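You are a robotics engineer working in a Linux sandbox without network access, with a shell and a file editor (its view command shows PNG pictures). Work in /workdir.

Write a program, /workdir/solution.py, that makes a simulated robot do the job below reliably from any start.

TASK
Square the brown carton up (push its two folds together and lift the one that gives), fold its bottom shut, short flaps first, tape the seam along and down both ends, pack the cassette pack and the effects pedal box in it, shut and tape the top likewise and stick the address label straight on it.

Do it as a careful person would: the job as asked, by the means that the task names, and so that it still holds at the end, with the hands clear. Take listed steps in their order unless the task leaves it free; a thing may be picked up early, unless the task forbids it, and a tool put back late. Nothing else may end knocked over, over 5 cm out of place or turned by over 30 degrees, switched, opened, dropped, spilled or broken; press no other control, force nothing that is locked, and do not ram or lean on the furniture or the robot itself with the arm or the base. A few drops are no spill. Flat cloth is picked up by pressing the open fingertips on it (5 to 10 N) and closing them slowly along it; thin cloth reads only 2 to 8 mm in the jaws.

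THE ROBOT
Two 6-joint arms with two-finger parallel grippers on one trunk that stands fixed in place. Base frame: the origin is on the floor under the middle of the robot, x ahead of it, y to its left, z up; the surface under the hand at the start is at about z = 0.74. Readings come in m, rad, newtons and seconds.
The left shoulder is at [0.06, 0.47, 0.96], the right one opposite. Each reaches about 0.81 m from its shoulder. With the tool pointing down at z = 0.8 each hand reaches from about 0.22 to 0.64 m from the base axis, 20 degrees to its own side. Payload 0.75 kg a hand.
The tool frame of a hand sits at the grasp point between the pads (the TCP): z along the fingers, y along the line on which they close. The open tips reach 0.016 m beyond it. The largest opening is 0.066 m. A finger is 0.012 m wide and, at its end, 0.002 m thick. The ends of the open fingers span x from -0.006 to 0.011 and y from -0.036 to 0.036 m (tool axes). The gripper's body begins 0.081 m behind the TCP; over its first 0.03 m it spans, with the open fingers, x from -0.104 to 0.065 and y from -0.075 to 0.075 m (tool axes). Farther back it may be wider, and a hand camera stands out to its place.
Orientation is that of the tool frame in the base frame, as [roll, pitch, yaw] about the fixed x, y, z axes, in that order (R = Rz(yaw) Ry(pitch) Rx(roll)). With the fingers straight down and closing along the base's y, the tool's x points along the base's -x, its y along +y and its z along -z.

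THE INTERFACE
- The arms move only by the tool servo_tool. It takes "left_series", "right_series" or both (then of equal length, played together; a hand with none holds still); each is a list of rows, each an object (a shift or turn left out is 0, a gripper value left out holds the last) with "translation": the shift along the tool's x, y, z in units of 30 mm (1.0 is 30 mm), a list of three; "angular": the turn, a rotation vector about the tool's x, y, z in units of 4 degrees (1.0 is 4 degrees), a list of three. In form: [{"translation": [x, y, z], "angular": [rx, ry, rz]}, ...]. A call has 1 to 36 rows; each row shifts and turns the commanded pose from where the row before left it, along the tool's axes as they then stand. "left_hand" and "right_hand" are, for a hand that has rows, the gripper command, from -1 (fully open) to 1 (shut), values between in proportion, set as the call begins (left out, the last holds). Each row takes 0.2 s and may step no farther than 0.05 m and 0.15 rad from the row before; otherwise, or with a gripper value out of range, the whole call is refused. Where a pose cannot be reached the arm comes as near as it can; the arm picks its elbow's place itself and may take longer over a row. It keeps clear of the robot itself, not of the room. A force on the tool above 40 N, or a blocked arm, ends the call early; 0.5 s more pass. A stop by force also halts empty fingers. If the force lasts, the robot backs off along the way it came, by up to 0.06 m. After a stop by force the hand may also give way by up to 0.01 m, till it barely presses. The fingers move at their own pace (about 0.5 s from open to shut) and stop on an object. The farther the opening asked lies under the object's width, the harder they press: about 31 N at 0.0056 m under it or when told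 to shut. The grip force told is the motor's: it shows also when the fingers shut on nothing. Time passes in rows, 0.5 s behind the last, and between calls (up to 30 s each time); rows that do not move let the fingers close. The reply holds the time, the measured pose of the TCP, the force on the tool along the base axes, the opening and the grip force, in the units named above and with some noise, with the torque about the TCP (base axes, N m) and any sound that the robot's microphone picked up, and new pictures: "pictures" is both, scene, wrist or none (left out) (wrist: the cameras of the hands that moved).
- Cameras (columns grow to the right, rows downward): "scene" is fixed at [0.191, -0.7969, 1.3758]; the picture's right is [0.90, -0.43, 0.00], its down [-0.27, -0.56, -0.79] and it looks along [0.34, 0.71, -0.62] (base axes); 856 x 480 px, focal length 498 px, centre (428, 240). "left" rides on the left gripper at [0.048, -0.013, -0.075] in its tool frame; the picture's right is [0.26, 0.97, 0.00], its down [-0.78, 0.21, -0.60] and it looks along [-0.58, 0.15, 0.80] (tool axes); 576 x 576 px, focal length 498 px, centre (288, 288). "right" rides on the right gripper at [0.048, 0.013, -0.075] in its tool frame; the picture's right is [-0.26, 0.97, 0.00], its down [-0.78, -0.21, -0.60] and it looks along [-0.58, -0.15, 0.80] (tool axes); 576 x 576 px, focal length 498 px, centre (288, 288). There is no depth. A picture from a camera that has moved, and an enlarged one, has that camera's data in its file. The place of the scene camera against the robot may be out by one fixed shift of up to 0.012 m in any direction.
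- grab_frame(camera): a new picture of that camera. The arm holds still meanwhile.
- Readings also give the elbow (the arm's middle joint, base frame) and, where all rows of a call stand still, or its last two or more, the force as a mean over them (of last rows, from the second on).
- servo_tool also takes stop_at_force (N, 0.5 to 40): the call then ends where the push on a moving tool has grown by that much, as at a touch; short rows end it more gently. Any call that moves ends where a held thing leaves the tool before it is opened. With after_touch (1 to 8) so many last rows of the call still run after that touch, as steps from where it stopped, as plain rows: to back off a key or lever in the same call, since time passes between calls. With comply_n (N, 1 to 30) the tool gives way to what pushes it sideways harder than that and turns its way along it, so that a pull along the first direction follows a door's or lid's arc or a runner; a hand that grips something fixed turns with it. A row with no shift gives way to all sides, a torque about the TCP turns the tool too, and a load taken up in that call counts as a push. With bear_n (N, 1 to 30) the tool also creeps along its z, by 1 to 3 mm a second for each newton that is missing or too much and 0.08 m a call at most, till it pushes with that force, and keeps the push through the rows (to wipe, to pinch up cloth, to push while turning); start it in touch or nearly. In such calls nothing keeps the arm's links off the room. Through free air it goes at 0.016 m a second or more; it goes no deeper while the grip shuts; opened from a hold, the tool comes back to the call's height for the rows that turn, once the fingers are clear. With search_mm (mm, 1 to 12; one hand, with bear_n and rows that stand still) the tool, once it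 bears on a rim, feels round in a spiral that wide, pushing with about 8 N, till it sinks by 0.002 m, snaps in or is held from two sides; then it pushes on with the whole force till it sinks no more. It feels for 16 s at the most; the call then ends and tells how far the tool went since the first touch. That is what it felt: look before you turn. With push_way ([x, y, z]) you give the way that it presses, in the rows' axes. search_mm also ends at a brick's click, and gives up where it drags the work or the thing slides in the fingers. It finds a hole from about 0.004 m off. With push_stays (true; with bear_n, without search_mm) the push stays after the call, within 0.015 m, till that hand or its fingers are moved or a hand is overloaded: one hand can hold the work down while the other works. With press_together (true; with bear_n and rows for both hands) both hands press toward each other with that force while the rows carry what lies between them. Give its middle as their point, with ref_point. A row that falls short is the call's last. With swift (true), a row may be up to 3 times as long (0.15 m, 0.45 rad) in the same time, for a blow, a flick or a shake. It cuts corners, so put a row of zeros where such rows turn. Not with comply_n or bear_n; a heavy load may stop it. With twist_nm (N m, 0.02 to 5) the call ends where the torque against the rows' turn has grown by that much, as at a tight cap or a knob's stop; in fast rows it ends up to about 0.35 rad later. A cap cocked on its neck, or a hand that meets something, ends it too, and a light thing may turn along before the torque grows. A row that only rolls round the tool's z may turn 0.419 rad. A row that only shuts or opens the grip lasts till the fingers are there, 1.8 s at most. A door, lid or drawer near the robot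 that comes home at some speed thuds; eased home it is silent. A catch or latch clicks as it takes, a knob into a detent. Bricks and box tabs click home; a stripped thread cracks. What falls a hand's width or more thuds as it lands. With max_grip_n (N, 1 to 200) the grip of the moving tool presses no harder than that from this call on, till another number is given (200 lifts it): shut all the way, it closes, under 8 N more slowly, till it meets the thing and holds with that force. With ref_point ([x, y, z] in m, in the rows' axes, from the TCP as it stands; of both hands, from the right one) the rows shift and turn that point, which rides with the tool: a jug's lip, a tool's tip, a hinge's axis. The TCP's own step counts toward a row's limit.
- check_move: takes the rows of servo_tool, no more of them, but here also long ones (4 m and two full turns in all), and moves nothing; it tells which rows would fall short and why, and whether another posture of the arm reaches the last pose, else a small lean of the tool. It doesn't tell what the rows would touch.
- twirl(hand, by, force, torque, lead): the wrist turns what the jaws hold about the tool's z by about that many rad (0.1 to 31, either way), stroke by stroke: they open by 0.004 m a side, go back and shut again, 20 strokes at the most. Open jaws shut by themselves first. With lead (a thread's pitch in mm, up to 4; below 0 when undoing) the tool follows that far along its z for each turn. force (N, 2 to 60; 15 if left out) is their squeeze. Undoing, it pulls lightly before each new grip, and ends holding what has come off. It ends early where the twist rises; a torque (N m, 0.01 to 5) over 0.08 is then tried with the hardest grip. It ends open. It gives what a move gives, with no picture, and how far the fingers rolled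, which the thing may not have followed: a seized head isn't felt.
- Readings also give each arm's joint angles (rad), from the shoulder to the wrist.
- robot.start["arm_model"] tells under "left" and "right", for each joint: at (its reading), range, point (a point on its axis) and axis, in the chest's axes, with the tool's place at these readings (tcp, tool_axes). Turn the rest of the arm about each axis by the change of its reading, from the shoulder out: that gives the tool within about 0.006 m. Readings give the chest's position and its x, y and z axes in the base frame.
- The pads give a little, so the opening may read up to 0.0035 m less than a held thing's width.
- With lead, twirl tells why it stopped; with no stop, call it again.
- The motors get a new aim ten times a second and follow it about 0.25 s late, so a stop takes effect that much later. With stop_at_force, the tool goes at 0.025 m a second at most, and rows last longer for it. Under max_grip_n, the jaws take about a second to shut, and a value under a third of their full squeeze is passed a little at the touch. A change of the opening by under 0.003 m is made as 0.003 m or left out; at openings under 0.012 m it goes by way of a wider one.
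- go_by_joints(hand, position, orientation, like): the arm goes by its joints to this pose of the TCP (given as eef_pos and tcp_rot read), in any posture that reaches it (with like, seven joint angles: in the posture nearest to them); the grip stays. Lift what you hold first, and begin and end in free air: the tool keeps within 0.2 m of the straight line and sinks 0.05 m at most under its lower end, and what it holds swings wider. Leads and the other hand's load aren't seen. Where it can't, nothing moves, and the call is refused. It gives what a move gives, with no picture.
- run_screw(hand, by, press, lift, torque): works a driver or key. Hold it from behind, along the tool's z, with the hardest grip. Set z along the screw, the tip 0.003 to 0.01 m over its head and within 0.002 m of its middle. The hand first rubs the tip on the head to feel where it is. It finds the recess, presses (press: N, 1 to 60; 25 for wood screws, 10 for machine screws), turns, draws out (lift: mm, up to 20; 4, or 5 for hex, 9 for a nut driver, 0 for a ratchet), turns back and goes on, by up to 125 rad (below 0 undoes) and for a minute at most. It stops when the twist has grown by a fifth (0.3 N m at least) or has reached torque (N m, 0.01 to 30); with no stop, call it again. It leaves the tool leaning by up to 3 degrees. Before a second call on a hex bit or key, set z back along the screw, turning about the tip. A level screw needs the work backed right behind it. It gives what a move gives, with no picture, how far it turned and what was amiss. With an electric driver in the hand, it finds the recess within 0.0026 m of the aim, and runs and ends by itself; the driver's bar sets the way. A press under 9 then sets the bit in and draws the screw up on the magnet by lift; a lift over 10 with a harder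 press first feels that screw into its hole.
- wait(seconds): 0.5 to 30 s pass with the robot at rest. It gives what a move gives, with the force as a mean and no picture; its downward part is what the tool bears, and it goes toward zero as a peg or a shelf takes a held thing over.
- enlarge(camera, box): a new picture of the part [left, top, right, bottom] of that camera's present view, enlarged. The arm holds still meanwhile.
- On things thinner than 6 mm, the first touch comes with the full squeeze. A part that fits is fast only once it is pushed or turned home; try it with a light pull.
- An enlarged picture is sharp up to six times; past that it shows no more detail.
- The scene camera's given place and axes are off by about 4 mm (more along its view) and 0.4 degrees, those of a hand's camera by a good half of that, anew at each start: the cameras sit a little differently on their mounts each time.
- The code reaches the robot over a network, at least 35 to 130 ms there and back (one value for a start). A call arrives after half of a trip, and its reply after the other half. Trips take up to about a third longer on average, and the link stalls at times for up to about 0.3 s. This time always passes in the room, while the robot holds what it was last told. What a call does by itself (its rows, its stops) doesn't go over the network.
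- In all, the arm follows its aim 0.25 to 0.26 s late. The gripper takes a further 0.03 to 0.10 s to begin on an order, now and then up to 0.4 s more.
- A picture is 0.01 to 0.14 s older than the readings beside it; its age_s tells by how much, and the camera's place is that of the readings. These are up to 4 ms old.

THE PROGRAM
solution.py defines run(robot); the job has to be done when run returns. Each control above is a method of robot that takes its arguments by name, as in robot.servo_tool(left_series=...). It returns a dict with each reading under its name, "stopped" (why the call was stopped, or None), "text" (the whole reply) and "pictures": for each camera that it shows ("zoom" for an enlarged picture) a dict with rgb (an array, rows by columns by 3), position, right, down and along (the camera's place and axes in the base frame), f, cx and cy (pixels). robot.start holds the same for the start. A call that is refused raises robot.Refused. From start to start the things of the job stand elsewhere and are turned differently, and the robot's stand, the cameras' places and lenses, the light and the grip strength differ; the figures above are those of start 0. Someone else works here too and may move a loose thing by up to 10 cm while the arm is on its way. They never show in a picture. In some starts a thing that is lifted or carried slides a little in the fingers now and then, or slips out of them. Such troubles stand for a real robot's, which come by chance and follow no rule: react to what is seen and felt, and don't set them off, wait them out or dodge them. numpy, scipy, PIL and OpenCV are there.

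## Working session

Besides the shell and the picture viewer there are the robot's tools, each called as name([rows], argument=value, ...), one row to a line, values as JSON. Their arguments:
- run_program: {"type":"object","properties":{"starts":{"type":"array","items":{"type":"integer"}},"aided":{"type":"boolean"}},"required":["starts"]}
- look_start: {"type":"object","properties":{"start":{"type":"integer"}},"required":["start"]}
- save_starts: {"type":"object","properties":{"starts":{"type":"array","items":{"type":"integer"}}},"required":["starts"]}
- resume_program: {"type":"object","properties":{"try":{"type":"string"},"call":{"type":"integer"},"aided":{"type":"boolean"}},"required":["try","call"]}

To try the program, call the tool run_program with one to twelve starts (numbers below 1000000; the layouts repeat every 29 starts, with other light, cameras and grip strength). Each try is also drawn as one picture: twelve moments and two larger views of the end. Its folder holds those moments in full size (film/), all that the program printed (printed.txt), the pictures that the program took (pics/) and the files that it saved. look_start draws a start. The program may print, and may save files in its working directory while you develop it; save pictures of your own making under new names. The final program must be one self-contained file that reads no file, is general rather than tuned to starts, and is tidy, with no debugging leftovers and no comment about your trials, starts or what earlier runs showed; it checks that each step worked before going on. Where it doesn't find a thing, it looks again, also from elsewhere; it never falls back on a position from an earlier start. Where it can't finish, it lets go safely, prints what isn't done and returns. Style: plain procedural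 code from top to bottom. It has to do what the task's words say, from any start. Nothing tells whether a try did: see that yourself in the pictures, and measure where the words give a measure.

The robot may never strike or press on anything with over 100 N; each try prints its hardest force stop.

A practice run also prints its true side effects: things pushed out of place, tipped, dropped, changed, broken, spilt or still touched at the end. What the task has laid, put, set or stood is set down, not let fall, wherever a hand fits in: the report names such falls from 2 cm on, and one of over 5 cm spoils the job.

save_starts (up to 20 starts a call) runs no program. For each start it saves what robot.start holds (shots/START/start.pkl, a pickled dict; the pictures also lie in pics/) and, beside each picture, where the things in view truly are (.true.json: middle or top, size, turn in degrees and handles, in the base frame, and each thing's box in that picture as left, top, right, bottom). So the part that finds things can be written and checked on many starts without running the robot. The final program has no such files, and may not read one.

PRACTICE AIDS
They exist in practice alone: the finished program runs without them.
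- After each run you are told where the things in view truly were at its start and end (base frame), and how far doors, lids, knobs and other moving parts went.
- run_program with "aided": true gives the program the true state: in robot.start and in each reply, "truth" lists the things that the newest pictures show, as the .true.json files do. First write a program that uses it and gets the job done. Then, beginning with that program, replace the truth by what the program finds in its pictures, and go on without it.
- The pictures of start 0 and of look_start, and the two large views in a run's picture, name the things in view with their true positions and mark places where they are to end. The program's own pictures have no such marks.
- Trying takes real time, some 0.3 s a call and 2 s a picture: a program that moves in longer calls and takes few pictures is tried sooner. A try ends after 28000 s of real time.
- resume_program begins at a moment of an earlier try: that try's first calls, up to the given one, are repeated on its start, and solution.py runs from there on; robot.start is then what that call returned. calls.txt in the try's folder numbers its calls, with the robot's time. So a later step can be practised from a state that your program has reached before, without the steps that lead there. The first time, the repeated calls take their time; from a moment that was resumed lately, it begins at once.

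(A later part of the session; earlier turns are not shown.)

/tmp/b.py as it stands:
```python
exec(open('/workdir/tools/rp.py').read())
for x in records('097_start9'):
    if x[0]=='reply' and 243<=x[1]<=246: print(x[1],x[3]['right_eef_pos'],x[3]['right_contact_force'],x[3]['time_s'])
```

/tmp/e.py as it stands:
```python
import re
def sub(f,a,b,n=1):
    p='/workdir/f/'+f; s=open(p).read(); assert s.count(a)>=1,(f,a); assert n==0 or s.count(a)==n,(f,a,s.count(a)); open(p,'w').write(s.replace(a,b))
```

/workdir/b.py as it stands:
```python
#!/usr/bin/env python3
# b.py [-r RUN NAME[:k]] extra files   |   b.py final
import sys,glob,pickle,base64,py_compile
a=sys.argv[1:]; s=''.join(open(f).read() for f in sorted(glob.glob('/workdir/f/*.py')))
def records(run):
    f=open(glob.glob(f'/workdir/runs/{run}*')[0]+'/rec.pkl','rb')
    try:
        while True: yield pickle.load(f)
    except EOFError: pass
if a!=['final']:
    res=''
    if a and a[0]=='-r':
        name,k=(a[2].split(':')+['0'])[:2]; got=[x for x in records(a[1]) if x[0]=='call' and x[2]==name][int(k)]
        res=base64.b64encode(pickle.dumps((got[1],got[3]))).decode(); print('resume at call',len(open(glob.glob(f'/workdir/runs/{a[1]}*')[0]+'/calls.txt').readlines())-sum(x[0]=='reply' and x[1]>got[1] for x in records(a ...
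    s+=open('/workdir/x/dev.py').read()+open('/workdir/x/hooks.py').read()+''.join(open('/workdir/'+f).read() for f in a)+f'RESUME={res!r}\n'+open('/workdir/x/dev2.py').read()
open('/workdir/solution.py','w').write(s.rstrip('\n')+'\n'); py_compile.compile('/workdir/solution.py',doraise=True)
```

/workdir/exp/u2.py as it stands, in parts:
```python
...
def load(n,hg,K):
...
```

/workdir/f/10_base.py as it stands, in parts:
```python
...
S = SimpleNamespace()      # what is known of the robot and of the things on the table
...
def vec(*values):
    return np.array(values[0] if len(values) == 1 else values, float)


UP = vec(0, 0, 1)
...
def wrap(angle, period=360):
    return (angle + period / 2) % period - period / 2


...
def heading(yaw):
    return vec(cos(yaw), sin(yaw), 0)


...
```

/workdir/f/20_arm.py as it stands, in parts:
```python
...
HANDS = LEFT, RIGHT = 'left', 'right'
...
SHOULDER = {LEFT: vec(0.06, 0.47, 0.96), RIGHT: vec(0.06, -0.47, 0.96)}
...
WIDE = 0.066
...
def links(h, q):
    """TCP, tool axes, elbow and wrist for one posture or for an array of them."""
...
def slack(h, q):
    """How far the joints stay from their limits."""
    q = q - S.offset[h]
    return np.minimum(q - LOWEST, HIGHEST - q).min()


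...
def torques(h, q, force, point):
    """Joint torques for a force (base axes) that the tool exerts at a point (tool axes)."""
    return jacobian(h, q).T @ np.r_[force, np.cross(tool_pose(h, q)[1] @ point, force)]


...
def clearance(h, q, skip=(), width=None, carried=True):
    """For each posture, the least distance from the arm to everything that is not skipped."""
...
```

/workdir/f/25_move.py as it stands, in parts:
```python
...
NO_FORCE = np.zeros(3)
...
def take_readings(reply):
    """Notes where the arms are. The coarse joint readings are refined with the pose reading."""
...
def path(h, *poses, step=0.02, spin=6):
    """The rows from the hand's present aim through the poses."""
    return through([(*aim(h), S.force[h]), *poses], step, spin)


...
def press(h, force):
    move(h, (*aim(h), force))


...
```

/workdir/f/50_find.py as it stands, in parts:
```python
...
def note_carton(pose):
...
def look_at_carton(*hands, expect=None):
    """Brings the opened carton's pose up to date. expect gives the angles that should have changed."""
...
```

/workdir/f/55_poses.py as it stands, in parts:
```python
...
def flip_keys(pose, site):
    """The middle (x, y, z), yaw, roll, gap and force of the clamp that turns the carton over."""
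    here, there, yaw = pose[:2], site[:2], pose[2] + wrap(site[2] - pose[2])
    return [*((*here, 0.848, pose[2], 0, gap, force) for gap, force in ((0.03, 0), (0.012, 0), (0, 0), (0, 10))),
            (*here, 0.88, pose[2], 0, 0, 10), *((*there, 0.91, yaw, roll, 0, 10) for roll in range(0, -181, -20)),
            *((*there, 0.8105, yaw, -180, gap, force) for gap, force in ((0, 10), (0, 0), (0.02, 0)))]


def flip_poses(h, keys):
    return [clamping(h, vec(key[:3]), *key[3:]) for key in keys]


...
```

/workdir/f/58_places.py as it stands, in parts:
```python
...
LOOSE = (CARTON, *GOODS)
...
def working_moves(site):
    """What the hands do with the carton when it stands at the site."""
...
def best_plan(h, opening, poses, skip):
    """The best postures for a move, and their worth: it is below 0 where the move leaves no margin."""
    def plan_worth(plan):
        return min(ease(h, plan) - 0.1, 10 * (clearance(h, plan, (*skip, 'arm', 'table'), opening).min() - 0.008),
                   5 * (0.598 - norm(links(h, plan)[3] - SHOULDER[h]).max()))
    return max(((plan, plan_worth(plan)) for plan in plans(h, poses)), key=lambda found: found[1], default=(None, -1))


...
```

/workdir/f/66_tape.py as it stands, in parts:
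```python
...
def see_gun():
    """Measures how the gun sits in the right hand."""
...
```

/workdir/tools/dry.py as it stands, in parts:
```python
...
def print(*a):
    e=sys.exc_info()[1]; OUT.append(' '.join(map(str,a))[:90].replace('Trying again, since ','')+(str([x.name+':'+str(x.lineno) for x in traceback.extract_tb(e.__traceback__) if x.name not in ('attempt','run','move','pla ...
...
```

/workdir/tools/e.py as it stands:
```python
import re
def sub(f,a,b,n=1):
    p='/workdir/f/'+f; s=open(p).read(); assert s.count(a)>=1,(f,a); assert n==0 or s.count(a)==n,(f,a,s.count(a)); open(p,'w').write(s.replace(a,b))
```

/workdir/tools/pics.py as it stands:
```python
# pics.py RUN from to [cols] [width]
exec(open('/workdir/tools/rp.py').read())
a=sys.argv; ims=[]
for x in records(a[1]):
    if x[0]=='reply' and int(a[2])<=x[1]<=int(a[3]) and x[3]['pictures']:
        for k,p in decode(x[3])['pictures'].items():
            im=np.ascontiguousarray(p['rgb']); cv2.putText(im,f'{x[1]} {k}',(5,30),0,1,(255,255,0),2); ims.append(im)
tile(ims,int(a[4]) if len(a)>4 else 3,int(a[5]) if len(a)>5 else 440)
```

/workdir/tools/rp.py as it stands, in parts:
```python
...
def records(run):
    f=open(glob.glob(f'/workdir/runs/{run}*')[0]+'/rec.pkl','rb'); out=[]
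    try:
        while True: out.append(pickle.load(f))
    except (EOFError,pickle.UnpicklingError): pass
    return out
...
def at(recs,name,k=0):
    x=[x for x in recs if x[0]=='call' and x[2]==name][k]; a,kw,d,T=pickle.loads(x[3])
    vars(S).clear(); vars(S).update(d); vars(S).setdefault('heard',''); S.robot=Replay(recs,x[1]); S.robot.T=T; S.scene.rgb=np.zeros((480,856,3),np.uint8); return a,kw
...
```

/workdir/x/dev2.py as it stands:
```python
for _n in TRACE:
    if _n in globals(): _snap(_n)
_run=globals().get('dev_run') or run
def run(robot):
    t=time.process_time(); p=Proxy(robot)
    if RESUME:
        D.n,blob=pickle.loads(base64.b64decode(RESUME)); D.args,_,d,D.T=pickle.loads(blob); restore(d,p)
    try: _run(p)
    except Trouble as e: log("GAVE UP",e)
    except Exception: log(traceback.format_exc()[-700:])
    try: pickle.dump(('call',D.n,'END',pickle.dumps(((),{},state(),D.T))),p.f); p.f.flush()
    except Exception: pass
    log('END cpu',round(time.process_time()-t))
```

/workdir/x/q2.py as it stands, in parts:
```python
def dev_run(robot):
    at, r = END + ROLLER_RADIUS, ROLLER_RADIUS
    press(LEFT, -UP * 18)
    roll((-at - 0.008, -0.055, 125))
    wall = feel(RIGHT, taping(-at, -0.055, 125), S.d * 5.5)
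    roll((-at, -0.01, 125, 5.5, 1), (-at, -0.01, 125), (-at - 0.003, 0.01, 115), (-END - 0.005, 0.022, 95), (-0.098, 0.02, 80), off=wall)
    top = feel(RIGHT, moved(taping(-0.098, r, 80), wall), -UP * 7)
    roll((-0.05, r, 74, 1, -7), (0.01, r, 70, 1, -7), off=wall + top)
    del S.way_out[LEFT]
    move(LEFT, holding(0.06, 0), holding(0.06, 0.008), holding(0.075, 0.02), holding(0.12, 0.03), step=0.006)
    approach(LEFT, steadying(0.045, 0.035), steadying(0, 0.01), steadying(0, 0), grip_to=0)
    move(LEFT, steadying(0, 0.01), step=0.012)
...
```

```bash
cd /workdir; for r in runs/120_start3[3579] runs/120_start41 runs/119_start3[126] runs/113_start34; do echo "== $r"; grep -E "run_tape 23[0-9][0-9] l .* -22|feel 4(39|46) r .*F \[ *[234]\. +-[345]" $r/verbose.txt | cut -c1-130; done; ls runs/121_start40/film
```

```text
== runs/120_start33
[357]     run_tape 2344 l [ 0.447 -0.078  0.935] lag [ 0.7  0.4 -7.7] F [  0.   0. -22.] [ 7. -7. 29.] w 0.0
[360]     feel 439 r [0.284 0.047 1.031] lag [3.5 3.4 0.6] F [ 3. -4.  0.] [-4. 14. -3.] w 22.0
[361]     feel 446 r [0.285 0.047 1.032] lag [3.4 3.1 0.6] F [ 3. -4.  0.] [-2. 12. -4.] w 22.0
[708]     run_tape 2344 l [ 0.451 -0.07   0.861] lag [-0.2  0.5 -7.1] F [  0.   0. -22.] [ 4. -2. 26.] w 0.0
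[711]     feel 439 r [0.289 0.057 0.963] lag [ 0.5  1.3 -5.1] F [ 3. -4.  0.] [-2. 12. -6.] w 22.0
[712]     feel 446 r [0.289 0.057 0.964] lag [ 0.9  1.7 -5.5] F [ 3. -4.  0.] [-3. 13. -5.] w 22.0
== runs/120_start35
[370]     run_tape 2344 l [ 0.445 -0.077  0.934] lag [ 0.   0.3 -6.9] F [  0.   0. -22.] [ 2. -3. 27.] w 0.0
[373]     feel 439 r [0.283 0.043 1.031] lag [2.3 0.1 0.8] F [ 4. -4.  0.] [-4. 14. -4.] w 22.0
[374]     feel 446 r [0.283 0.043 1.032] lag [1.  1.2 0.3] F [ 4. -4.  0.] [-4. -4. -6.] w 22.0
[686]     run_tape 2344 l [ 0.454 -0.072  0.861] lag [-0.9  0.5 -6.6] F [  0.   0. -22.] [ 4. -4. 27.] w 0.0
[689]     feel 439 r [0.299 0.061 0.964] lag [ 1.5 -1.  -4.4] F [ 3. -4.  0.] [-3. 13. -6.] w 22.0
[690]     feel 446 r [0.3   0.061 0.964] lag [ 0.1  0.4 -5. ] F [ 3. -4.  0.] [-4. -4. -4.] w 22.0
== runs/120_start37
[361]     run_tape 2344 l [ 0.448 -0.066  0.935] lag [ 0.3  0.2 -7.4] F [  0.   0. -22.] [-1.  1. 27.] w 0.0
[364]     feel 439 r [0.288 0.061 1.039] lag [-1.   1.3 -4. ] F [ 3. -4.  0.] [-2. 18. -2.] w 22.1
[365]     feel 446 r [0.289 0.06  1.04 ] lag [-0.7  1.5 -5.1] F [ 3. -4.  0.] [-3. 19. -2.] w 22.2
[667]     run_tape 2344 l [ 0.457 -0.076  0.861] lag [-0.1 -0.1 -6.6] F [  0.   0. -22.] [-1. -1. 26.] w 0.0
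[670]     feel 439 r [0.301 0.057 0.965] lag [-0.4  2.8 -3.9] F [ 3. -4.  0.] [-1. 16. -5.] w 22.1
[671]     feel 439 r [0.301 0.056 0.964] lag [ 1.   2.  -3.6] F [ 3. -4.  0.] [-1. 17. -4.] w 22.2
[672]     feel 446 r [0.301 0.055 0.965] lag [ 1.2  1.5 -3.8] F [ 3. -4.  0.] [-2. 17. -4.] w 22.2
== runs/120_start39
[398]     run_tape 2344 l [ 0.449 -0.066  0.933] lag [ 1.4 -0.8 -5.9] F [  0.   0. -22.] [-3.  4. 27.] w 0.0
[401]     feel 439 r [0.285 0.055 1.032] lag [-0.2  2.5 -0.7] F [ 4. -4.  0.] [-3. 14. -4.] w 22.1
[402]     feel 439 r [0.286 0.054 1.031] lag [0.1 1.8 0.1] F [ 4. -4.  0.] [-3. 14. -4.] w 22.1
[403]     feel 446 r [0.286 0.054 1.031] lag [0.4 1.2 0.4] F [ 4. -4.  0.] [-2. 14. -4.] w 22.1
[708]     run_tape 2344 l [ 0.457 -0.074  0.859] lag [ 0.2 -0.1 -5.3] F [  0.   0. -22.] [ 1. -1. 26.] w 0.0
[711]     feel 439 r [0.3   0.057 0.959] lag [-1.8  2.  -2.3] F [ 3. -4.  0.] [-2. 12. -7.] w 21.8
[712]     feel 439 r [0.3   0.055 0.959] lag [-0.8  1.  -2.6] F [ 3. -4.  0.] [-2. 14. -6.] w 21.8
[713]     feel 446 r [0.3   0.054 0.96 ] lag [-0.1  0.4 -2.8] F [ 3. -4.  0.] [-2. 15. -6.] w 21.8
== runs/120_start41
[384]     run_tape 2344 l [ 0.44  -0.069  0.929] lag [ 0.4 -0.9 -1.1] F [  0.   0. -22.] [ 6. -6. 27.] w 0.0
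[387]     feel 439 r [0.268 0.045 1.025] lag [ 1.3  1.7 -0.1] F [ 4. -4.  0.] [-3. 14. -4.] w 21.8
[388]     feel 446 r [0.268 0.045 1.026] lag [ 1.5  1.7 -0.4] F [ 4. -4.  0.] [-4. 13. -5.] w 21.8
[694]     run_tape 2344 l [ 0.454 -0.063  0.855] lag [-0.  -1.3 -0.4] F [  0.   0. -22.] [ 3. -3. 24.] w 0.0
[697]     feel 439 r [0.286 0.057 0.955] lag [ 1.8  1.8 -2.9] F [ 3. -4.  0.] [-3. 14. -5.] w 21.8
[698]     feel 446 r [0.286 0.057 0.955] lag [ 1.7  2.1 -3.1] F [ 3. -4.  0.] [-4. 10. -6.] w 21.8
== runs/119_start31
[454]     run_tape 2344 l [ 0.434 -0.068  0.935] lag [ 0.   0.4 -7.7] F [  0.   0. -22.] [ 2. -1. 28.] w 0.0
[457]     feel 439 r [0.264 0.05  1.033] lag [ 0.9  2.9 -1.8] F [ 4. -4.  0.] [-5. 13. -4.] w 21.8
[458]     feel 446 r [0.265 0.05  1.033] lag [ 1.5  1.4 -1.6] F [ 4. -4.  0.] [-4. 13. -3.] w 21.8
[780]     run_tape 2344 l [ 0.449 -0.074  0.861] lag [ 0.9  0.  -7.2] F [  0.   0. -22.] [ 5. -4. 27.] w 0.0
[783]     feel 439 r [0.287 0.056 0.957] lag [ 1.3  2.1 -0.4] F [ 3. -4.  0.] [-3. 13. -5.] w 22.0
[784]     feel 446 r [0.288 0.056 0.957] lag [ 1.5  1.6 -0.6] F [ 3. -4.  0.] [-4. 13. -6.] w 22.0
== runs/119_start32
[369]     run_tape 2344 l [ 0.444 -0.071  0.936] lag [-0.9 -0.3 -8.4] F [  0.   0. -22.] [ 2. -2. 27.] w 0.0
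[372]     feel 439 r [0.277 0.055 1.038] lag [ 1.4  0.7 -2.4] F [ 4. -4.  0.] [-4. 14. -3.] w 22.0
[373]     feel 446 r [0.277 0.054 1.038] lag [ 0.6  1.3 -2.2] F [ 4. -4.  0.] [-2. -0. -7.] w 22.0
[723]     run_tape 2344 l [ 0.455 -0.078  0.862] lag [-0.6  0.7 -7.8] F [  0.   0. -22.] [ 0.  0. 29.] w 0.0
[726]     feel 439 r [0.296 0.054 0.963] lag [ 0.8  0.7 -4.7] F [ 3. -4.  0.] [-3. 13. -5.] w 22.0
[727]     feel 446 r [0.296 0.054 0.963] lag [ 0.9  0.8 -4.6] F [ 3. -4.  0.] [-2. 13. -5.] w 22.0
== runs/119_start36
[362]     run_tape 2344 l [ 0.445 -0.077  0.932] lag [ 0.5 -0.3 -4.1] F [  0.   0. -22.] [ 0.  0. 28.] w 0.0
[365]     feel 439 r [0.281 0.047 1.031] lag [ 1.3  1.5 -0.2] F [ 4. -4.  0.] [-4. 14. -4.] w 22.1
[366]     feel 446 r [0.281 0.046 1.031] lag [ 1.   1.9 -0.3] F [ 4. -4.  0.] [-3. 15. -3.] w 21.9
[671]     run_tape 2344 l [ 0.452 -0.069  0.858] lag [ 0.2 -0.2 -3.6] F [  0.   0. -22.] [ 7. -6. 26.] w 0.0
[674]     feel 439 r [0.292 0.057 0.958] lag [ 2.   2.4 -2.3] F [ 3. -4.  0.] [-4. 15. -5.] w 22.1
[675]     feel 446 r [0.292 0.056 0.958] lag [ 2.2  2.  -2.5] F [ 3. -4.  0.] [-4. 14. -6.] w 22.1
== runs/113_start34
[365]     run_tape 2323 l [ 0.455 -0.068  0.931] lag [-0.  -0.3 -4. ] F [  0.   0. -22.] [ 6. -5. 27.] w 0.0
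[661]     run_tape 2323 l [ 0.46  -0.068  0.857] lag [-1.1 -0.2 -3.1] F [  0.   0. -22.] [ 6. -6. 27.] w 0.0
00_0s.png
01_22s.png
02_55s.png
03_76s.png
04_99s.png
05_140s.png
06_215s.png
07_318s.png
08_397s.png
09_492s.png
10_681s.png
11_745s.png
```

View /workdir/runs/121_start40/film.png

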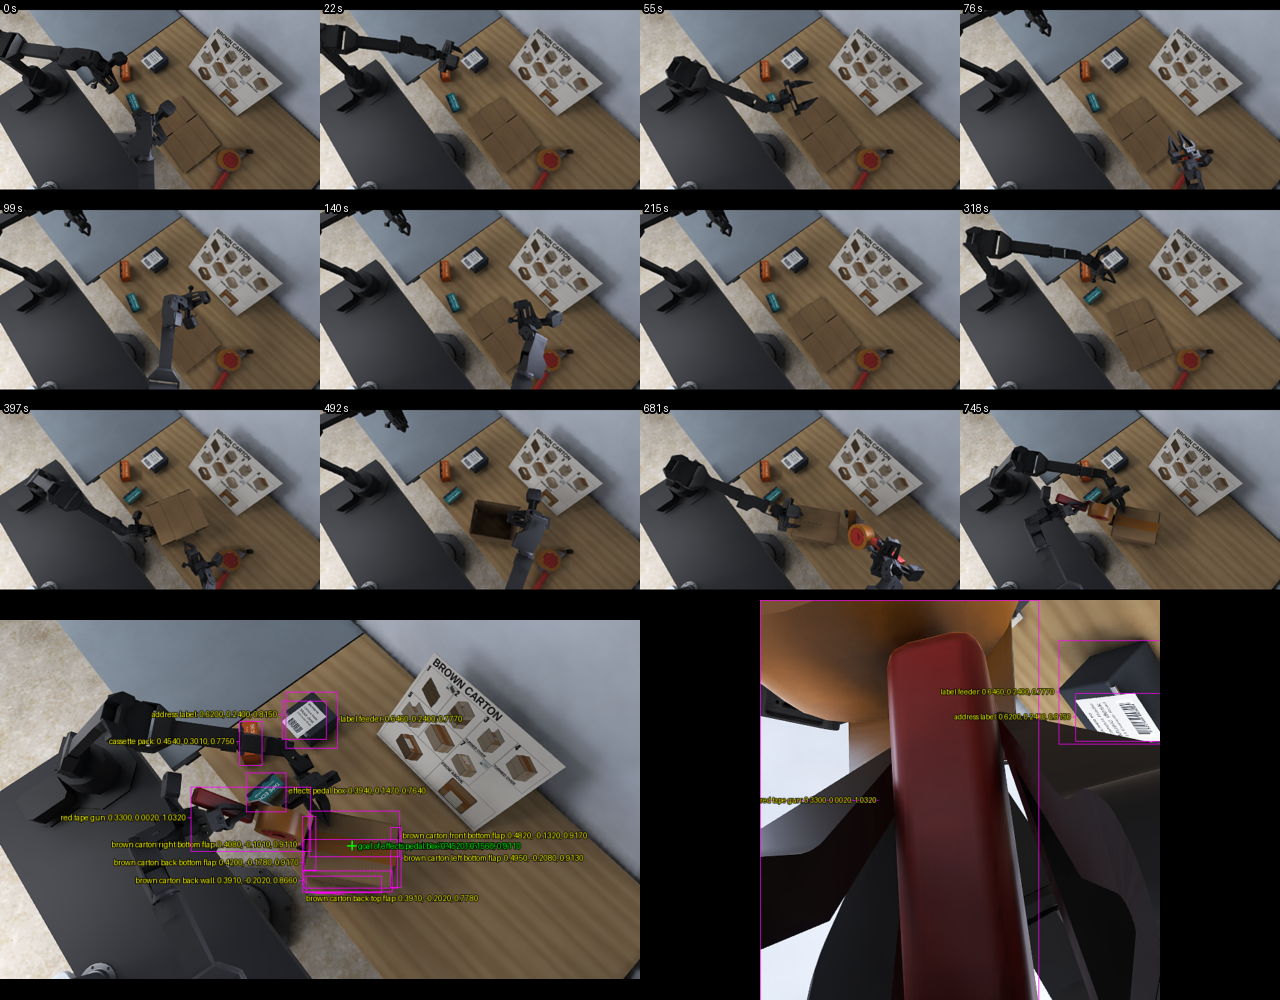

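```bash
cd /workdir; python3 - <<'E'
s=open('/workdir/x/q2.py').read()
s=s.replace("    press(LEFT, -UP * 18)\n","    p=look_at_carton(); note_carton(vec(*p[:4],90,90,90,90)); see_gun()\n    press(LEFT, -UP * 18)\n",1)
open('/workdir/x/q2.py','w').write(s)
E
./b.py -r 120_start40 run_tape x/q2.py
```

```text
resume at call 388 (own count 389 )
```

resume_program(try="120_start40", call=388, aided=true)

```text
start 40: the program ran to its end; ended at 818 s after 77 calls; force stops 0; side effects: none; picture: runs/122_start40/film.png
truly, at the start (base frame, m): brown carton middle [0.488, -0.128, 0.742], turned -95.0 degrees; cassette pack middle [0.454, 0.301, 0.775], turned -125.0 degrees; brown carton inside top [0.443, -0.125, 0.818], turned -95.0 degrees; effects pedal box middle [0.369, 0.112, 0.764], turned -106.0 degrees; address label middle [0.62, 0.24, 0.815], turned -90.0 degrees; brown carton left bottom flap middle [0.405, -0.092, 0.748], turned to 0.0 degrees (shut 90.0, open 0.0); brown carton front bottom flap middle [0.399, -0.121, 0.742], turned to 0.0 degrees (shut 90.0, open 0.0); brown carton back bottom flap middle [0.387, -0.271, 0.751], turned to 0.0 degrees (shut 90.0, open 0.0); brown carton left wall middle [0.49, -0.098, 0.748], turned to 2.0 degrees (shut 90.0, open 0.0); brown carton back wall middle [0.476, -0.278, 0.751], turned to 178.0 degrees (shut 90.0, open 0.0); brown carton left top flap middle [0.575, -0.105, 0.748], turned to 0.0 degrees (shut 90.0, open 0.0); brown carton front top flap middle [0.576, -0.135, 0.742], turned to 0.0 degrees (shut 90.0, open 0.0); brown carton back top flap middle [0.564, -0.285, 0.751], turned to 0.0 degrees (shut 90.0, open 0.0); label feeder middle [0.646, 0.24, 0.777],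 turned -90.0 degrees
truly, at the end (base frame, m): brown carton middle [0.512, -0.108, 0.866], turned 129.0 degrees; cassette pack middle [0.454, 0.301, 0.775], turned -125.0 degrees; brown carton inside top [0.452, -0.156, 0.911], turned 129.0 degrees; effects pedal box middle [0.394, 0.147, 0.764], turned -177.0 degrees; address label middle [0.62, 0.24, 0.815], turned -90.0 degrees; brown carton right wall middle [0.385, -0.072, 0.866], turned to 89.1 degrees (shut 90.0, open 0.0); brown carton right bottom flap middle [0.408, -0.102, 0.911], turned to 93.8 degrees (shut 90.0, open 0.0); brown carton left bottom flap middle [0.495, -0.208, 0.913], turned to 90.0 degrees (shut 90.0, open 0.0); brown carton right top flap middle [0.385, -0.072, 0.782], turned to 0.0 degrees (shut 90.0, open 0.0); brown carton left wall middle [0.518, -0.239, 0.866], turned to 89.1 degrees (shut 90.0, open 0.0); brown carton front bottom flap middle [0.482, -0.132, 0.917], turned to 90.3 degrees (shut 90.0, open 0.0); brown carton back bottom flap middle [0.421, -0.178, 0.917], turned to 90.2 degrees (shut 90.0, open 0.0); brown carton back wall middle [0.391, -0.202, 0.866], turned to 90.9 degrees (shut 90.0, open 0.0); brown carton front top flap middle [0.512, -0.108, 0.778], turned to 0.5 degrees (shut 90.0, open 0.0); brown carton left top flap middle [0.518, -0.239, 0.782], turned to -0.0 degrees (shut 90.0, open 0.0); red tape gun middle [0.531, -0.489, 0.769], turned 9.0 degrees
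truly, parts that move: brown carton left bottom flap turns from 90 (shut) to 0 (open) degrees: 0 at the start, 0 to 90 on the way, 90 at the end; brown carton front bottom flap turns from 90 (shut) to 0 (open) degrees: 0 at the start, 0 to 90.4 on the way, 90.3 at the end; brown carton back bottom flap turns from 90 (shut) to 0 (open) degrees: 0 at the start, 0 to 90.3 on the way, 90.2 at the end; brown carton left wall turns from 90 (shut) to 0 (open) degrees: 2 at the start, 2 to 89.1 on the way, 89.1 at the end; brown carton back wall turns from 90 (shut) to 0 (open) degrees: 178 at the start, 90.9 to 178 on the way, 90.9 at the end; brown carton left top flap turns from 90 (shut) to 0 (open) degrees: 0 at the start, 0 to 0 on the way, -0 at the end; brown carton front top flap turns from 90 (shut) to 0 (open) degrees: 0 at the start, 0 to 0.5 on the way, 0.5 at the end; brown carton back top flap turns from 90 (shut) to 0 (open) degrees: 0 at the start, 0 to 1.5 on the way, 0.9 at the end
```

```bash
cd /workdir; cut -c1-200 runs/122_start40/log.txt; ls runs/122_start40/pics | tail -4
```

```text
[390]       carton [ 0.453 -0.157] [129.  -2.  86.  89.  94.  91.] q0.33 err [ 1. -1.] -0 z0.866 tilt90 lw89 f90 l90 b90 r94
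[392]       gun psi 51.7 [121.  34. 144.] q0.31 err [ 1. -2.  1.]
[397]       feel right [-3.7  4.6  0. ] lag [ 0.9 -0.9 -0.1]
[401]       feel right [0.  0.  3.9] lag [ 5.2  1.3 -0.2]
[410] q [ 1.462  0.749  0.815 -1.064  1.585  0.43 ] [0.001 0.003 0.006]
[414]       feel right [ 7.2 -9.   0. ] lag [ 0.7  1.8 -0.6]
[414] q [ 1.429  0.643  0.992 -1.076  1.516  0.469] [ 0.001  0.002 -0.001]
[416] q [ 1.45   0.73   1.047 -1.127  1.497  0.562] [0.001 0.001 0.001]
[417] 37 None [-0.001  0.002  0.   ]
[418] 40 None [-0.001  0.002  0.001]
[419] 43 None [-0.001  0.003 -0.   ]
[420] 46 None [-0.001  0.003 -0.003]
[421] 49 None [-0.     0.001 -0.005]
[422] 52 None [ 0.001 -0.001 -0.005]
[423] 55 None [ 0.001 -0.003 -0.006]
[424] 58 None [ 0.001 -0.005 -0.007]
[429]   !! servo_tool  heard: snap
[429] > put_gun_back
[431]       gun psi 45.9 [135.  39. 134.] q0.20 err [-1. -7.  5.]
[438]       gun psi 52.3 [122.  37. 146.] q0.42 err [ 1. -2.  2.]
[451]       see tape gun [ 0.532 -0.491  9.636] err [ 0.5 -2.4  0.6] q0.35
[454]       carton [ 0.453 -0.157] [129.  -1.  90.  90.  90.  90.] q0.22 err [ 1. -1.] -0 z0.866 tilt90 lwNone fNone lNone bNone rNone
[463]        tape [1. 1. 1.]
[466] END cpu 6
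514_right.json
514_right.png
517_left.json
517_left.png
```

```bash
cd /workdir; awk -F'[][]' '$2>=393 && $2<=429' runs/122_start40/verbose.txt | grep -v "^\[4[12][0-9]\] [0-9q]" | cut -c1-140; for r in runs/120_start3[3579] runs/120_start41 runs/119_start3[126] runs/113_start34 runs/111_start78; do echo $r $(grep -E "gun psi|snap|> run_tape" $r/log.txt | sed -E 's/.*gun psi ([0-9]+).*/\1/; s/.*run_tape/T/; s/.*snap.*/snap/'); done; python3 tools/pics.py 122_start40 415 415 1 1000
```

```text
[393]     dev_run 2679 l [ 0.402 -0.093  0.937] lag [ 0.4 -2.8 -2. ] F [  0.   0. -18.] [ 2. -5. 22.] w 50.0
[394]     roll 2307 r [ 0.621 -0.36   0.994] lag [1.3 0.8 2.5] F [0. 0. 0.] [-6.  0. -4.] w 21.9
[394] > feel right
[395]     feel 439 r [ 0.616 -0.352  0.994] lag [ 2.5 -3.  -0.1] F [-3.  4.  0.] [14. -4. -3.] w 21.9
[396]     feel 439 r [ 0.615 -0.352  0.994] lag [ 1.4 -1.4 -0.1] F [-3.  4.  0.] [14. -5. -4.] w 22.1
[397]     feel 446 r [ 0.614 -0.35   0.994] lag [ 0.9 -0.9 -0.1] F [-3.  4.  0.] [14. -5. -2.] w 22.3
[397]       feel right [-3.7  4.6  0. ] lag [ 0.9 -0.9 -0.1]
[398]   !! servo_tool  heard: rip
[399]     roll 2307 r [ 0.517 -0.224  1.125] lag [ 0.3 -1.8  3.7] F [0. 0. 0.] [ 8.  4. -1.] w 21.9
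[399] > feel right
[400]   !! servo_tool  heard: rip
[400]     feel 439 r [ 0.514 -0.225  1.124] lag [-0.3 -1.  -3.9] F [ 0.  0. -7.] [5. 2. 7.] w 21.9
[401]     feel 446 r [ 0.511 -0.226  1.124] lag [ 5.2  1.3 -0.2] F [ 0.  0. -7.] [-6. -3. -6.] w 21.9
[401]       feel right [0.  0.  3.9] lag [ 5.2  1.3 -0.2]
[402]   !! servo_tool  heard: rip, rip, rip, rip
[402]     roll 2307 r [ 0.426 -0.117  1.121] lag [3.1 0.6 0.2] F [-1.  1. -7.] [-2. -6. -0.] w 21.9
[403]     dev_run 2686 l [ 0.376 -0.059  0.963] lag [-1.   0.4  2.3] F [0. 0. 0.] [ 4. -9. -0.] w 50.0
[404]     approach 539 l [ 0.376 -0.059  0.963] lag [-0.7  0.4  2. ] F [0. 0. 0.] [ 4. -7.  0.] w 0.0
[405]   !! go_by_joints  heard: rip
[407]     dev_run 2688 l [ 0.456 -0.078  0.939] lag [ 0.2 -0.6 -1.2] F [0. 0. 0.] [-8.  8.  0.] w 0.0
[408]     dev_run 2689 l [ 0.456 -0.078  0.935] lag [ 0.6 -0.4 -8.1] F [  0.   0. -22.] [ 4. -3. 28.] w 0.0
[409]   !! servo_tool  heard: rip, rip, rip, rip
[410]     roll 2307 r [0.293 0.053 1.044] lag [0.6 3.1 5.9] F [0. 0. 0.] [ -2. -12.  -6.] w 21.9
[410] > feel right
[411]     feel 439 r [0.305 0.039 1.049] lag [-2.8  5.5 -1.2] F [ 3. -4.  0.] [-0. 16. -2.] w 22.4
[412]     feel 439 r [0.308 0.035 1.049] lag [-1.4  4.7 -1.3] F [ 3. -4.  0.] [-1. 15. -3.] w 23.0
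[413]   !! servo_tool  heard: rip
[413]     feel 439 r [0.308 0.033 1.05 ] lag [ 0.6  1.8 -1.1] F [ 3. -4.  0.] [-2. 17. -3.] w 23.1
[414]     feel 446 r [0.309 0.032 1.05 ] lag [ 0.7  1.8 -0.6] F [ 3. -4.  0.] [-1. 16. -3.] w 23.3
[414]       feel right [ 7.2 -9.   0. ] lag [ 0.7  1.8 -0.6]
[416]   !! servo_tool  heard: rip
[416]     roll 2307 r [0.303 0.039 0.996] lag [0.5 1.3 0.7] F [ 3. -4.  0.] [-2. 15. -5.] w 23.5
[417]     roll 2307 r [0.308 0.033 1.003] lag [-0.6  1.6  0.4] F [ 2. -3.  0.] [-1. 13. -5.] w 23.5
[418]     roll 2307 r [0.313 0.027 1.01 ] lag [-0.7  2.5  0.7] F [ 2. -3.  0.] [-0. 14. -5.] w 23.5
[419]     roll 2307 r [0.317 0.021 1.016] lag [-1.   3.5 -0. ] F [ 2. -3.  0.] [-0. 14. -4.] w 23.5
[420]     roll 2307 r [0.321 0.016 1.024] lag [-0.9  2.7 -3. ] F [ 2. -3.  0.] [ 0. 14. -3.] w 23.5
[421]     roll 2307 r [0.326 0.01  1.032] lag [-0.2  1.  -4.6] F [ 2. -3.  0.] [-2. 15. -2.] w 23.5
[422]     roll 2307 r [0.331 0.004 1.038] lag [ 0.7 -1.  -4.9] F [ 2. -3.  0.] [-2. 14.  0.] w 23.3
[423]     roll 2307 r [ 0.335 -0.001  1.044] lag [ 0.6 -3.1 -5.7] F [ 2. -3.  0.] [-3. 14.  1.] w 23.5
[424]     roll 2307 r [ 0.34  -0.008  1.049] lag [ 1.1 -4.7 -6.7] F [ 2. -3.  0.] [-1. 14.  1.] w 23.5
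[425]     roll 2307 r [0.323 0.015 1.026] lag [-0.6  3.3  2.5] F [0. 0. 0.] [-2. -8. -6.] w 23.1
[426]     dev_run 2701 l [0.466 0.    1.015] lag [-0.8  1.3  2.2] F [0. 0. 0.] [ 9. -6.  0.] w 0.0
[429]   !! servo_tool  heard: snap
[429]     roll 2307 r [ 0.463 -0.159  1.201] lag [0.6 3.1 4.3] F [0. 0. 0.] [ 0.  1. -7.] w 23.1
[429] > put_gun_back
[429]  > see_gun
runs/120_start33 41 44 43 T snap 42 51 42 44 42 T snap snap snap 41 51
runs/120_start35 39 41 39 T snap 37 42 40 40 39 T snap snap snap 38 42
runs/120_start37 52 53 51 T snap 52 52 51 54 51 T snap snap snap 54 51
runs/120_start39 40 40 40 T snap 38 52 41 41 42 T snap snap snap 41 46
runs/120_start41 42 41 41 T snap 40 42 42 41 42 T snap snap snap 41 43
runs/119_start31 41 40 39 T snap 38 42 41 41 40 T snap snap snap 39 47
runs/119_start32 41 41 44 T snap 44 48 40 40 40 T snap snap 39 44
runs/119_start36 46 46 45 T snap 43 48 41 40 41 T snap snap snap 41 47
runs/113_start34 44 54 53 T snap 54 55 54 53 54 T snap snap 53 54
runs/111_start78 50 50 50 T snap 57 51 50 51 50 T snap snap 49 50
```

```bash
cd /workdir; python3 - <<'E'
exec(open('/workdir/tools/e.py').read())
sub('55_poses.py',"""    here, there, yaw = pose[:2], site[:2], pose[2] + wrap(site[2] - pose[2])
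""","""    here, there, yaw = pose[:2], site[:2], pose[2] + wrap(site[2] - pose[2])
""")
sub('55_poses.py',"*((*there, 0.91, yaw, roll, 0, 10) for roll","*((*there, 0.91, yaw - 3, roll, 0, 10) for roll")
sub('55_poses.py',"*((*there, 0.8105, yaw, -180, gap, force)","*((*there, 0.8105, yaw + 1.5, -180, gap, force)")
E
cat > /tmp/a.py <<'E'
exec(open('/workdir/tools/rp.py').read())
def tau(h,q,load):
    elbow, wrist = links(h, q)[2:]
    outward = heading(np.degrees(q[0]))
    upper, fore = (elbow - SHOULDER[h]) @ outward, (wrist - elbow) @ outward
    own = torques(h, q, UP * 7.85, vec(-0.008, 0, -0.11)) - vec(0, 10.8 * upper + 3.4 * fore, 3.4 * fore, 0, 0, 0)
    return -(own+torques(h, q, UP * load[0], load[1]))[1]
r=records('120_start40'); at(r,'run_tape'); gun=S.gun; load=S.load[RIGHT]
at(r,'choose_site'); S.gun=gun
names='flipL flipR'.split()+[n+e for e in 'BU' for n in 'far near astN astB crease poke hold steady tape'.split()]+'loadP loadC lay dab'.split()
for site in [(0.45,-0.15,132),(0.45,-0.155,132),(0.445,-0.155,132),(0.45,-0.155,133.5),(0.45,-0.155,135),(0.45,-0.155,129)]:
    mv=working_moves(vec(site)); res=[best_plan(*m,LOOSE) for m in mv]
    T=[max(tau(m[0],q,load if 'tape' in n else (2.5,NO_FORCE) if 'load' in n else (0,NO_FORCE)) for q in p) if p is not None else 0 for n,m,(p,w) in zip(names,mv,res)]
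    print(site,' '.join(f'{n}:{w:.2f}' for n,(p,w) in zip(names,res) if w<0.1),'|',' '.join(f'{n}:{t:.2f}' for n,t in zip(names,T) if t>8.9))
site=vec(0.45,-0.155,132)
for pose in [(0.44,-0.155,129),(0.44,-0.155,132),(0.44,-0.155,134),(0.433,-0.15,134),(0.45,-0.16,135)]:
    out=[]
    for h in HANDS:
        p,w=best_plan(h,WIDE*(h==LEFT),flip_poses(h,flip_keys(vec(pose),site)),LOOSE); sl=[slack(h,q) for q in p]; k=np.argmin(sl); out.append(f'{w:.2f} slack {sl[k]:.2f}@{k}/{len(p)} {p[k].round(1)} q4 {np.abs(p[:,4]).min():.2f} cl {clearance(h,p,(*LOOSE,"arm","table"),WIDE*(h==LEFT)).min():.3f}@{clearance(h,p,(*LOOSE,"arm","table"),WIDE*(h==LEFT)).argmin()}')
    print(pose,*out,sep='\n   ')
E
python3 /tmp/a.py
```

```text
(0.45, -0.15, 132) flipL:-0.07 flipR:0.06 creaseB:0.03 creaseU:0.10 tapeU:0.05 | tapeB:9.34 tapeU:9.46
(0.45, -0.155, 132) flipL:-0.07 flipR:0.06 creaseB:0.01 creaseU:0.07 tapeU:0.05 | tapeB:9.25 creaseU:8.95 tapeU:9.37
(0.445, -0.155, 132) flipL:-0.12 flipR:0.08 creaseB:0.02 creaseU:0.08 tapeU:0.05 | tapeB:9.23 creaseU:8.91 tapeU:9.35
(0.45, -0.155, 133.5) flipL:-0.13 flipR:0.03 creaseB:-0.00 tapeB:0.08 creaseU:0.06 tapeU:0.05 | creaseB:8.93 tapeB:9.36 creaseU:8.98 tapeU:9.43
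(0.45, -0.155, 135) flipL:-0.19 flipR:-0.00 creaseB:-0.01 tapeB:0.04 creaseU:0.05 tapeU:0.05 | creaseB:8.98 tapeB:9.53 creaseU:9.02 tapeU:9.57
(0.45, -0.155, 129) flipL:0.06 creaseB:0.03 tapeB:0.09 creaseU:0.09 tapeU:0.06 | tapeB:9.58 tapeU:9.67
(0.44, -0.155, 129)
   -0.07 slack 0.28@41/47 [-1.2  0.9  1.7 -0.5 -1.   0.7] q4 0.80 cl 0.001@46
   0.06 slack 0.16@28/29 [ 0.1  1.1  1.1  1.1  1.6 -1.5] q4 1.46 cl 0.043@28
(0.44, -0.155, 132)
   -0.07 slack 0.28@41/47 [-1.2  0.9  1.7 -0.5 -1.   0.7] q4 0.80 cl 0.001@0
   0.06 slack 0.16@28/29 [ 0.1  1.1  1.1  1.1  1.6 -1.5] q4 1.51 cl 0.043@28
(0.44, -0.155, 134)
   -0.14 slack 0.28@41/47 [-1.2  0.9  1.7 -0.5 -1.   0.7] q4 0.80 cl -0.006@0
   0.06 slack 0.16@28/29 [ 0.1  1.1  1.1  1.1  1.6 -1.5] q4 1.52 cl 0.043@28
(0.433, -0.15, 134)
   -0.18 slack 0.28@41/47 [-1.2  0.9  1.7 -0.5 -1.   0.7] q4 0.80 cl -0.010@0
   0.06 slack 0.16@28/29 [ 0.1  1.1  1.1  1.1  1.6 -1.5] q4 1.52 cl 0.043@28
(0.45, -0.16, 135)
   -0.10 slack 0.28@41/47 [-1.2  0.9  1.7 -0.5 -1.   0.7] q4 0.80 cl -0.002@0
   0.06 slack 0.16@28/29 [ 0.1  1.1  1.1  1.1  1.6 -1.5] q4 1.52 cl 0.043@28
```

```bash
cd /workdir; cp bak/06/55_poses.py f/55_poses.py; cat > /tmp/a.py <<'E'
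exec(open('/workdir/tools/rp.py').read())
def tau(h,q,load):
    elbow, wrist = links(h, q)[2:]
    outward = heading(np.degrees(q[0]))
    upper, fore = (elbow - SHOULDER[h]) @ outward, (wrist - elbow) @ outward
    own = torques(h, q, UP * 7.85, vec(-0.008, 0, -0.11)) - vec(0, 10.8 * upper + 3.4 * fore, 3.4 * fore, 0, 0, 0)
    return -(own+torques(h, q, UP * load[0], load[1]))[1]
r=records('120_start40'); at(r,'run_tape'); gun=S.gun; load=S.load[RIGHT]
at(r,'choose_site'); S.gun=gun
names='flipL flipR'.split()+[n+e for e in 'BU' for n in 'far near astN astB crease poke hold steady tape'.split()]+'loadP loadC lay dab'.split()
for site in [(0.465,-0.17,127),(0.465,-0.17,130),(0.455,-0.175,127),(0.455,-0.175,130),(0.445,-0.175,127),(0.445,-0.175,130),(0.45,-0.185,127),(0.45,-0.185,130),(0.45,-0.185,132)]:
    mv=working_moves(vec(site)); res=[best_plan(*m,LOOSE) for m in mv]
    T=[max(tau(m[0],q,load if 'tape' in n else (2.5,NO_FORCE) if 'load' in n else (0,NO_FORCE)) for q in p) if p is not None else 0 for n,m,(p,w) in zip(names,mv,res)]
    print(site,' '.join(f'{n}:{w:.2f}' for n,(p,w) in zip(names,res) if w<0.13 and 'crease' not in n),'|',' '.join(f'{n}:{t:.2f}' for n,t in zip(names,T) if t>8.8 and 'crease' not in n))
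E
python3 /tmp/a.py; grep -n "def astride" -A10 f/55_poses.py; grep -n "def loading_way" -A8 f/55_poses.py; sed -n 120,183p f/58_places.py
```

```text
(0.465, -0.17, 127) flipR:0.09 steadyB:0.04 tapeB:0.10 steadyU:-0.00 tapeU:0.12 | steadyB:9.07 tapeB:9.57 steadyU:9.14 tapeU:9.67
(0.465, -0.17, 130) flipR:0.07 astBB:0.11 steadyB:0.09 tapeB:0.10 steadyU:0.06 tapeU:0.10 | steadyB:8.93 tapeB:9.28 steadyU:9.02 tapeU:9.37
(0.455, -0.175, 127) flipR:0.04 steadyB:0.06 tapeB:0.13 steadyU:0.02 tapeU:0.11 | steadyB:9.02 tapeB:9.44 steadyU:9.09 tapeU:9.54
(0.455, -0.175, 130) flipL:0.12 flipR:0.10 steadyB:0.11 steadyU:0.08 tapeU:0.06 | steadyB:8.88 tapeB:9.11 steadyU:8.97 tapeU:9.24
(0.445, -0.175, 127) flipR:0.06 steadyB:0.09 steadyU:0.06 tapeU:0.07 | steadyB:8.90 tapeB:9.40 steadyU:8.98 tapeU:9.51
(0.445, -0.175, 130) flipL:0.04 flipR:0.11 steadyU:0.11 tapeU:0.05 | tapeB:9.08 steadyU:8.87 tapeU:9.21
(0.45, -0.185, 127) flipR:-0.03 steadyB:0.04 steadyU:0.00 tapeU:0.09 | steadyB:9.08 tapeB:9.23 steadyU:9.14 tapeU:9.35
(0.45, -0.185, 130) flipL:0.08 flipR:0.02 steadyB:0.09 steadyU:0.06 tapeU:0.05 | steadyB:8.95 tapeB:8.98 holdU:8.82 steadyU:9.03 tapeU:9.08 lay:8.86
(0.45, -0.185, 132) flipL:-0.00 flipR:0.08 steadyB:0.12 tapeB:0.12 steadyU:0.09 tapeU:0.05 | steadyB:8.86 tapeB:9.18 holdU:8.84 steadyU:8.95 tapeU:9.27 lay:8.91
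71:def astride(wall, z, flap_angle=0.0):
72-    """The right hand astride the near wall or end B or, higher up, astride its flap. It leans to reach high."""
73-    inward, slant = np.clip(z, 0, FLAP) * sin(flap_angle), 200 * max(z - 0.05, 0)
74-    if wall == NEAR:
75-        return poised(on_carton(-0.045, inward - HALF_SHORT, z), frame(-UP, S.d))
76-    return poised(on_carton(inward - HALF_LONG, 0.012, z), frame(lean(-S.f, slant), -S.f))
77-
78-
79-def creasing(inward, z, slant, opening=WIDE):
80-    """The left hand astride end A, with its inner fingertip at this place."""
81-    return poised(on_carton(HALF_LONG - inward, -0.037, z), frame(lean(S.d, slant), S.f), y=opening / 2)
181:def loading_way(name):
182-    return [loading(name, *key) for key in LOAD_WAY[name]]
183-
184-
185-def carrying(name, pose, z, by, slant, cant=0.0):
186-    """A hand on the top of one of the goods, leaning along it and across it. A far lean has the camera below."""
187-    u = heading(pose[2] + by)
188-    p = at_height(pose, TABLE + GOODS[name][2] - 0.015 + shallower(cant) + z) + u * 0.045 * sin(slant) ** 2
189-    return p + np.cross(u, UP) * 0.01 * sin(cant), turn(u, cant) @ frame(lean(u, slant), u * np.sign(slant - 30))
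def squaring_place():
    """The pose at which to open the flat carton: its present one if that will do."""
    def margin(pose):
        return min(squaring_room(pose), worth(squaring_moves(pose)) / 10 + 0.004, 0.02)

    def value(pose, best):
        cost = norm(pose[:2] - start[:2]) / 50 + abs(wrap(pose[2] - start[2])) / 25000
        if min(squaring_room(pose), 0.02) - cost < best or not postures(LEFT, *pinning(pose, 0.01, 0)):
            return -np.inf
        found = gap_to(sliding_balls(start, pose), fixed_boxes()) + 0.005
        found = min(found, margin(pose)) if found - cost > best else found
        return (min(found, dragging_roll(start, pose)[0] / 10 + 0.015) if found - cost > best else found) - cost

    start = S.pose[CARTON]
    if margin(start) > 0.009:
        return start
    found, pose = best_pose(value, (0.41, -0.22, -128), (0.52, -0.05, -90), 500)
    return pose if found > margin(start) + 0.002 else start


def grips_on(name, pose, hands=HANDS):
    """The ways to take hold of one of the goods, best first: (worth, hand, turn, slant, cant)."""
    leans, found = [*product((0, 14, 28, 42, 55), [0]), *product((0, 28, 52), (5, -5, 9, -9, 14, -14))], []
    for (slant, cant), h, by in product(leans, hands, (0, 180)):
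        poses = [carrying(name, pose, z, by, slant, cant) for z in (0, 0.07)]
        if all(postures(h, *each) for each in poses):
            value = min(worth([(h, WIDE, poses)], [name]), 0.12) - slant / 1000 - abs(cant) / 250 - cant ** 2 / 1500
            found.append((value, h, by, slant, cant))
    return sorted((each for each in found if each[0] > -0.2), reverse=True)


def carrying_way(name, end, grips):
    """The best way to move one of the goods: (worth, hand, the hand's pose at the thing, its poses on the way)."""
    best, start = (-1,), S.pose[name]
    for (value, h, by, slant, cant), by_then in product(grips, (0, 180)):
        pose_at = partial(carrying, name, by=by, slant=slant, cant=cant)
        poses = [pose_at(start, 0), pose_at(start, 0.07),
                 *(carrying(name, end, z + shallower(cant), by_then, slant) for z in (0.07, 0))]
        cost = abs(wrap(end[2] + by_then - start[2] - by)) / 5000 + (grips[0][0] - value) / 2 + max(-value, 0) / 2
        if 0.12 - cost > best[0] and all(postures(h, *pose) for pose in poses[2:]):
            value = min(0.12, worth([(h, WIDE, poses[2:])], [name]), worth([(h, WIDE, poses)], S.things) + 0.06)
            if value > -0.04 and value - cost > best[0]:
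                best = value - cost, h, pose_at, poses
    return best


def room_at(name, pose, zone):
    """How far one of the goods would stay from the zone (balls), the other things and the table's edges."""
    box = boxes_of(name, pose)[0]
    corners = faces_of(box).reshape(-1, 3)
    others = [other for key, boxes in S.things.items() if key != name for other in boxes]
    return min(gap_to(zone, [box]) if len(zone) else 1, gap_to(balls_in(box, 0.012), others) - 0.01, edge_gap(corners) + 0.01)


def loading_worth(name, pose):
    poses = [loading_grip(name, pose), loading_grip(name, pose, LOAD_LIFT)]
    value = worth([(RIGHT, WIDE, poses)], [name])
    return min(value, worth([(RIGHT, WIDE, poses + loading_way(name))])) if value > -1 else value


def handing_worth(name, pose):
    return max((value for value, *_ in grips_on(name, pose, [RIGHT])), default=-1)
```

```bash
cd /workdir; cat > /tmp/a.py <<'E'
exec(open('/workdir/tools/rp.py').read())
def tau(h,q,load):
    elbow, wrist = links(h, q)[2:]
    outward = heading(np.degrees(q[0]))
    upper, fore = (elbow - SHOULDER[h]) @ outward, (wrist - elbow) @ outward
    own = torques(h, q, UP * 7.85, vec(-0.008, 0, -0.11)) - vec(0, 10.8 * upper + 3.4 * fore, 3.4 * fore, 0, 0, 0)
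    return -(own+torques(h, q, UP * load[0], load[1]))[1]
for run in sorted(glob.glob('/workdir/runs/1[12]*')):
    run=os.path.basename(run); r=records(run)
    if not any(x[0]=='call' and x[2]=='survey' for x in r): continue
    at(r,'survey'); best={}; tag=''
    for x in r:
        if x[0]=='call' and x[2] in ('carry','pack','square_up','stand_up','fold_end_a','tape_seam','turn_over','take_label','pin_lower_flap','bring_near'): tag=x[2]
        if x[0]=='reply' and 'left_width' in x[3] and tag not in ('','tape_seam'):
            take_readings(x[3])
            for h in HANDS:
                w=2.3*(0.045<S.width[h]<0.056 and x[3][h+'_gripper_force']>8); k=(tag[:6],h[0],'L' if w else '')
                best[k]=max(best.get(k,0),tau(h,S.q[h],(w,vec(0,0,0.02))))
    print(run,' '.join(f'{"".join(k)}:{v:.1f}' for k,v in best.items() if v>8.95))
E
python3 /tmp/a.py; awk -F'[][]' '$2>=476 && $2<=530' runs/120_start33/log.txt | cut -c1-150;  awk -F'[][]' '$2>=503 && $2<=512' runs/120_start33/verbose.txt | cut -c1-150
```

```text
111_start30 carryl:9.0 carrylL:10.7 carryrL:10.3
111_start42 carrylL:10.1 carryrL:10.5 take_ll:9.2
111_start74 fold_el:9.1 carryrL:10.3
111_start78 carrylL:9.3 carryrL:10.4
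113_start29 carrylL:9.9 carryrL:10.4
113_start31 
113_start32 carrylL:9.7
113_start34 carrylL:9.5 carryrL:10.4
119_start31 carryrL:10.4
119_start32 carrylL:9.7 carryrL:10.4
119_start35 
119_start36 carrylL:9.7 carryrL:10.4
120_start33 carrylL:9.7 carryrL:10.4
120_start35 carryrL:10.4
120_start37 carrylL:9.6 carryrL:10.4
120_start39 carrylL:9.2 carryrL:10.4
120_start40 
120_start41 carryrL:10.4
[476]       see cassette [  0.5     0.127 -22.381] err [-1.1 -4.5 -0.4] q0.35
[476]   > recentre
[476]   > bring_near cassette pack
[476]       place cas loading_worth 18 [ 0.398  0.071 79.706]
[476]    > carry cassette pack
[481]       see cassette [  0.5     0.126 -22.348] err [-1.  -5.1 -0.3] q0.35
[496]       see cassette [ 0.398  0.07  79.366] err [-0.7 -6.3 -0.6] q0.41
[505]       see cassette [ 0.4    0.069 78.29 ] err [-23.  -10.3  -3.7] q0.49
[511]    TROUBLE the right hand missed the cassette pack ['pick:1903', 'close_on:1886']
[511]  > let_go
[524]  > check_table
[526]       carton [ 0.446 -0.15 ] [129.   1.   4.  -1.  -2.   0.] q0.16 err [-6. -4.] -1 z0.792 tilt90 lwNone fNone lNone bNone rNone
[526]  > pack cassette pack
[527]       see cassette [  0.495   0.084 -96.321] err [-1.1 -5.1 -0.3] q0.36
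[527]   > recentre
[527]   > bring_near cassette pack
[527]       place cas loading_worth 18 [ 0.387  0.072 29.585]
[527]    > carry cassette pack
[503]    > look_again cassette pack right
[505]       see cassette [ 0.4    0.069 78.29 ] err [-23.  -10.3  -3.7] q0.49
[506]     pick 1896 r [0.403 0.089 0.849] lag [ 1.4 -0.5 -0.9] F [0. 0. 0.] [1. 2. 2.] w 66.0
[507]     settle 466 r [0.403 0.089 0.848] lag [ 1.2 -0.4 -0.1] F [0. 0. 0.] [2. 1. 2.] w 66.0
[508]     pick 1899 r [0.403 0.089 0.821] lag [ 1.  -0.6 -1.4] F [0. 0. 0.] [1. 3. 2.] w 66.0
[509]     pick 1899 r [0.403 0.088 0.804] lag [1.  0.3 1.6] F [0. 0. 0.] [-2. -4.  0.] w 66.0
[510]     close_on 1883 r [0.404 0.087 0.802] lag [-0.2  0.8  3.9] F [0. 0. 0.] [0. 1. 1.] w 0.0
[511]     close_on 1885 r [0.404 0.087 0.802] lag [-0.1  0.9  4.2] F [0. 0. 0.] [ 0. -0.  0.] w 66.0
[511]    TROUBLE the right hand missed the cassette pack ['pick:1903', 'close_on:1886']
[511]  > let_go
[512]     let_go 1976 l [0.395 0.47  1.042] lag [ 0.4  0.1 -0.1] F [0. 0. 0.] [ 2.  0. -2.] w 66.0
```

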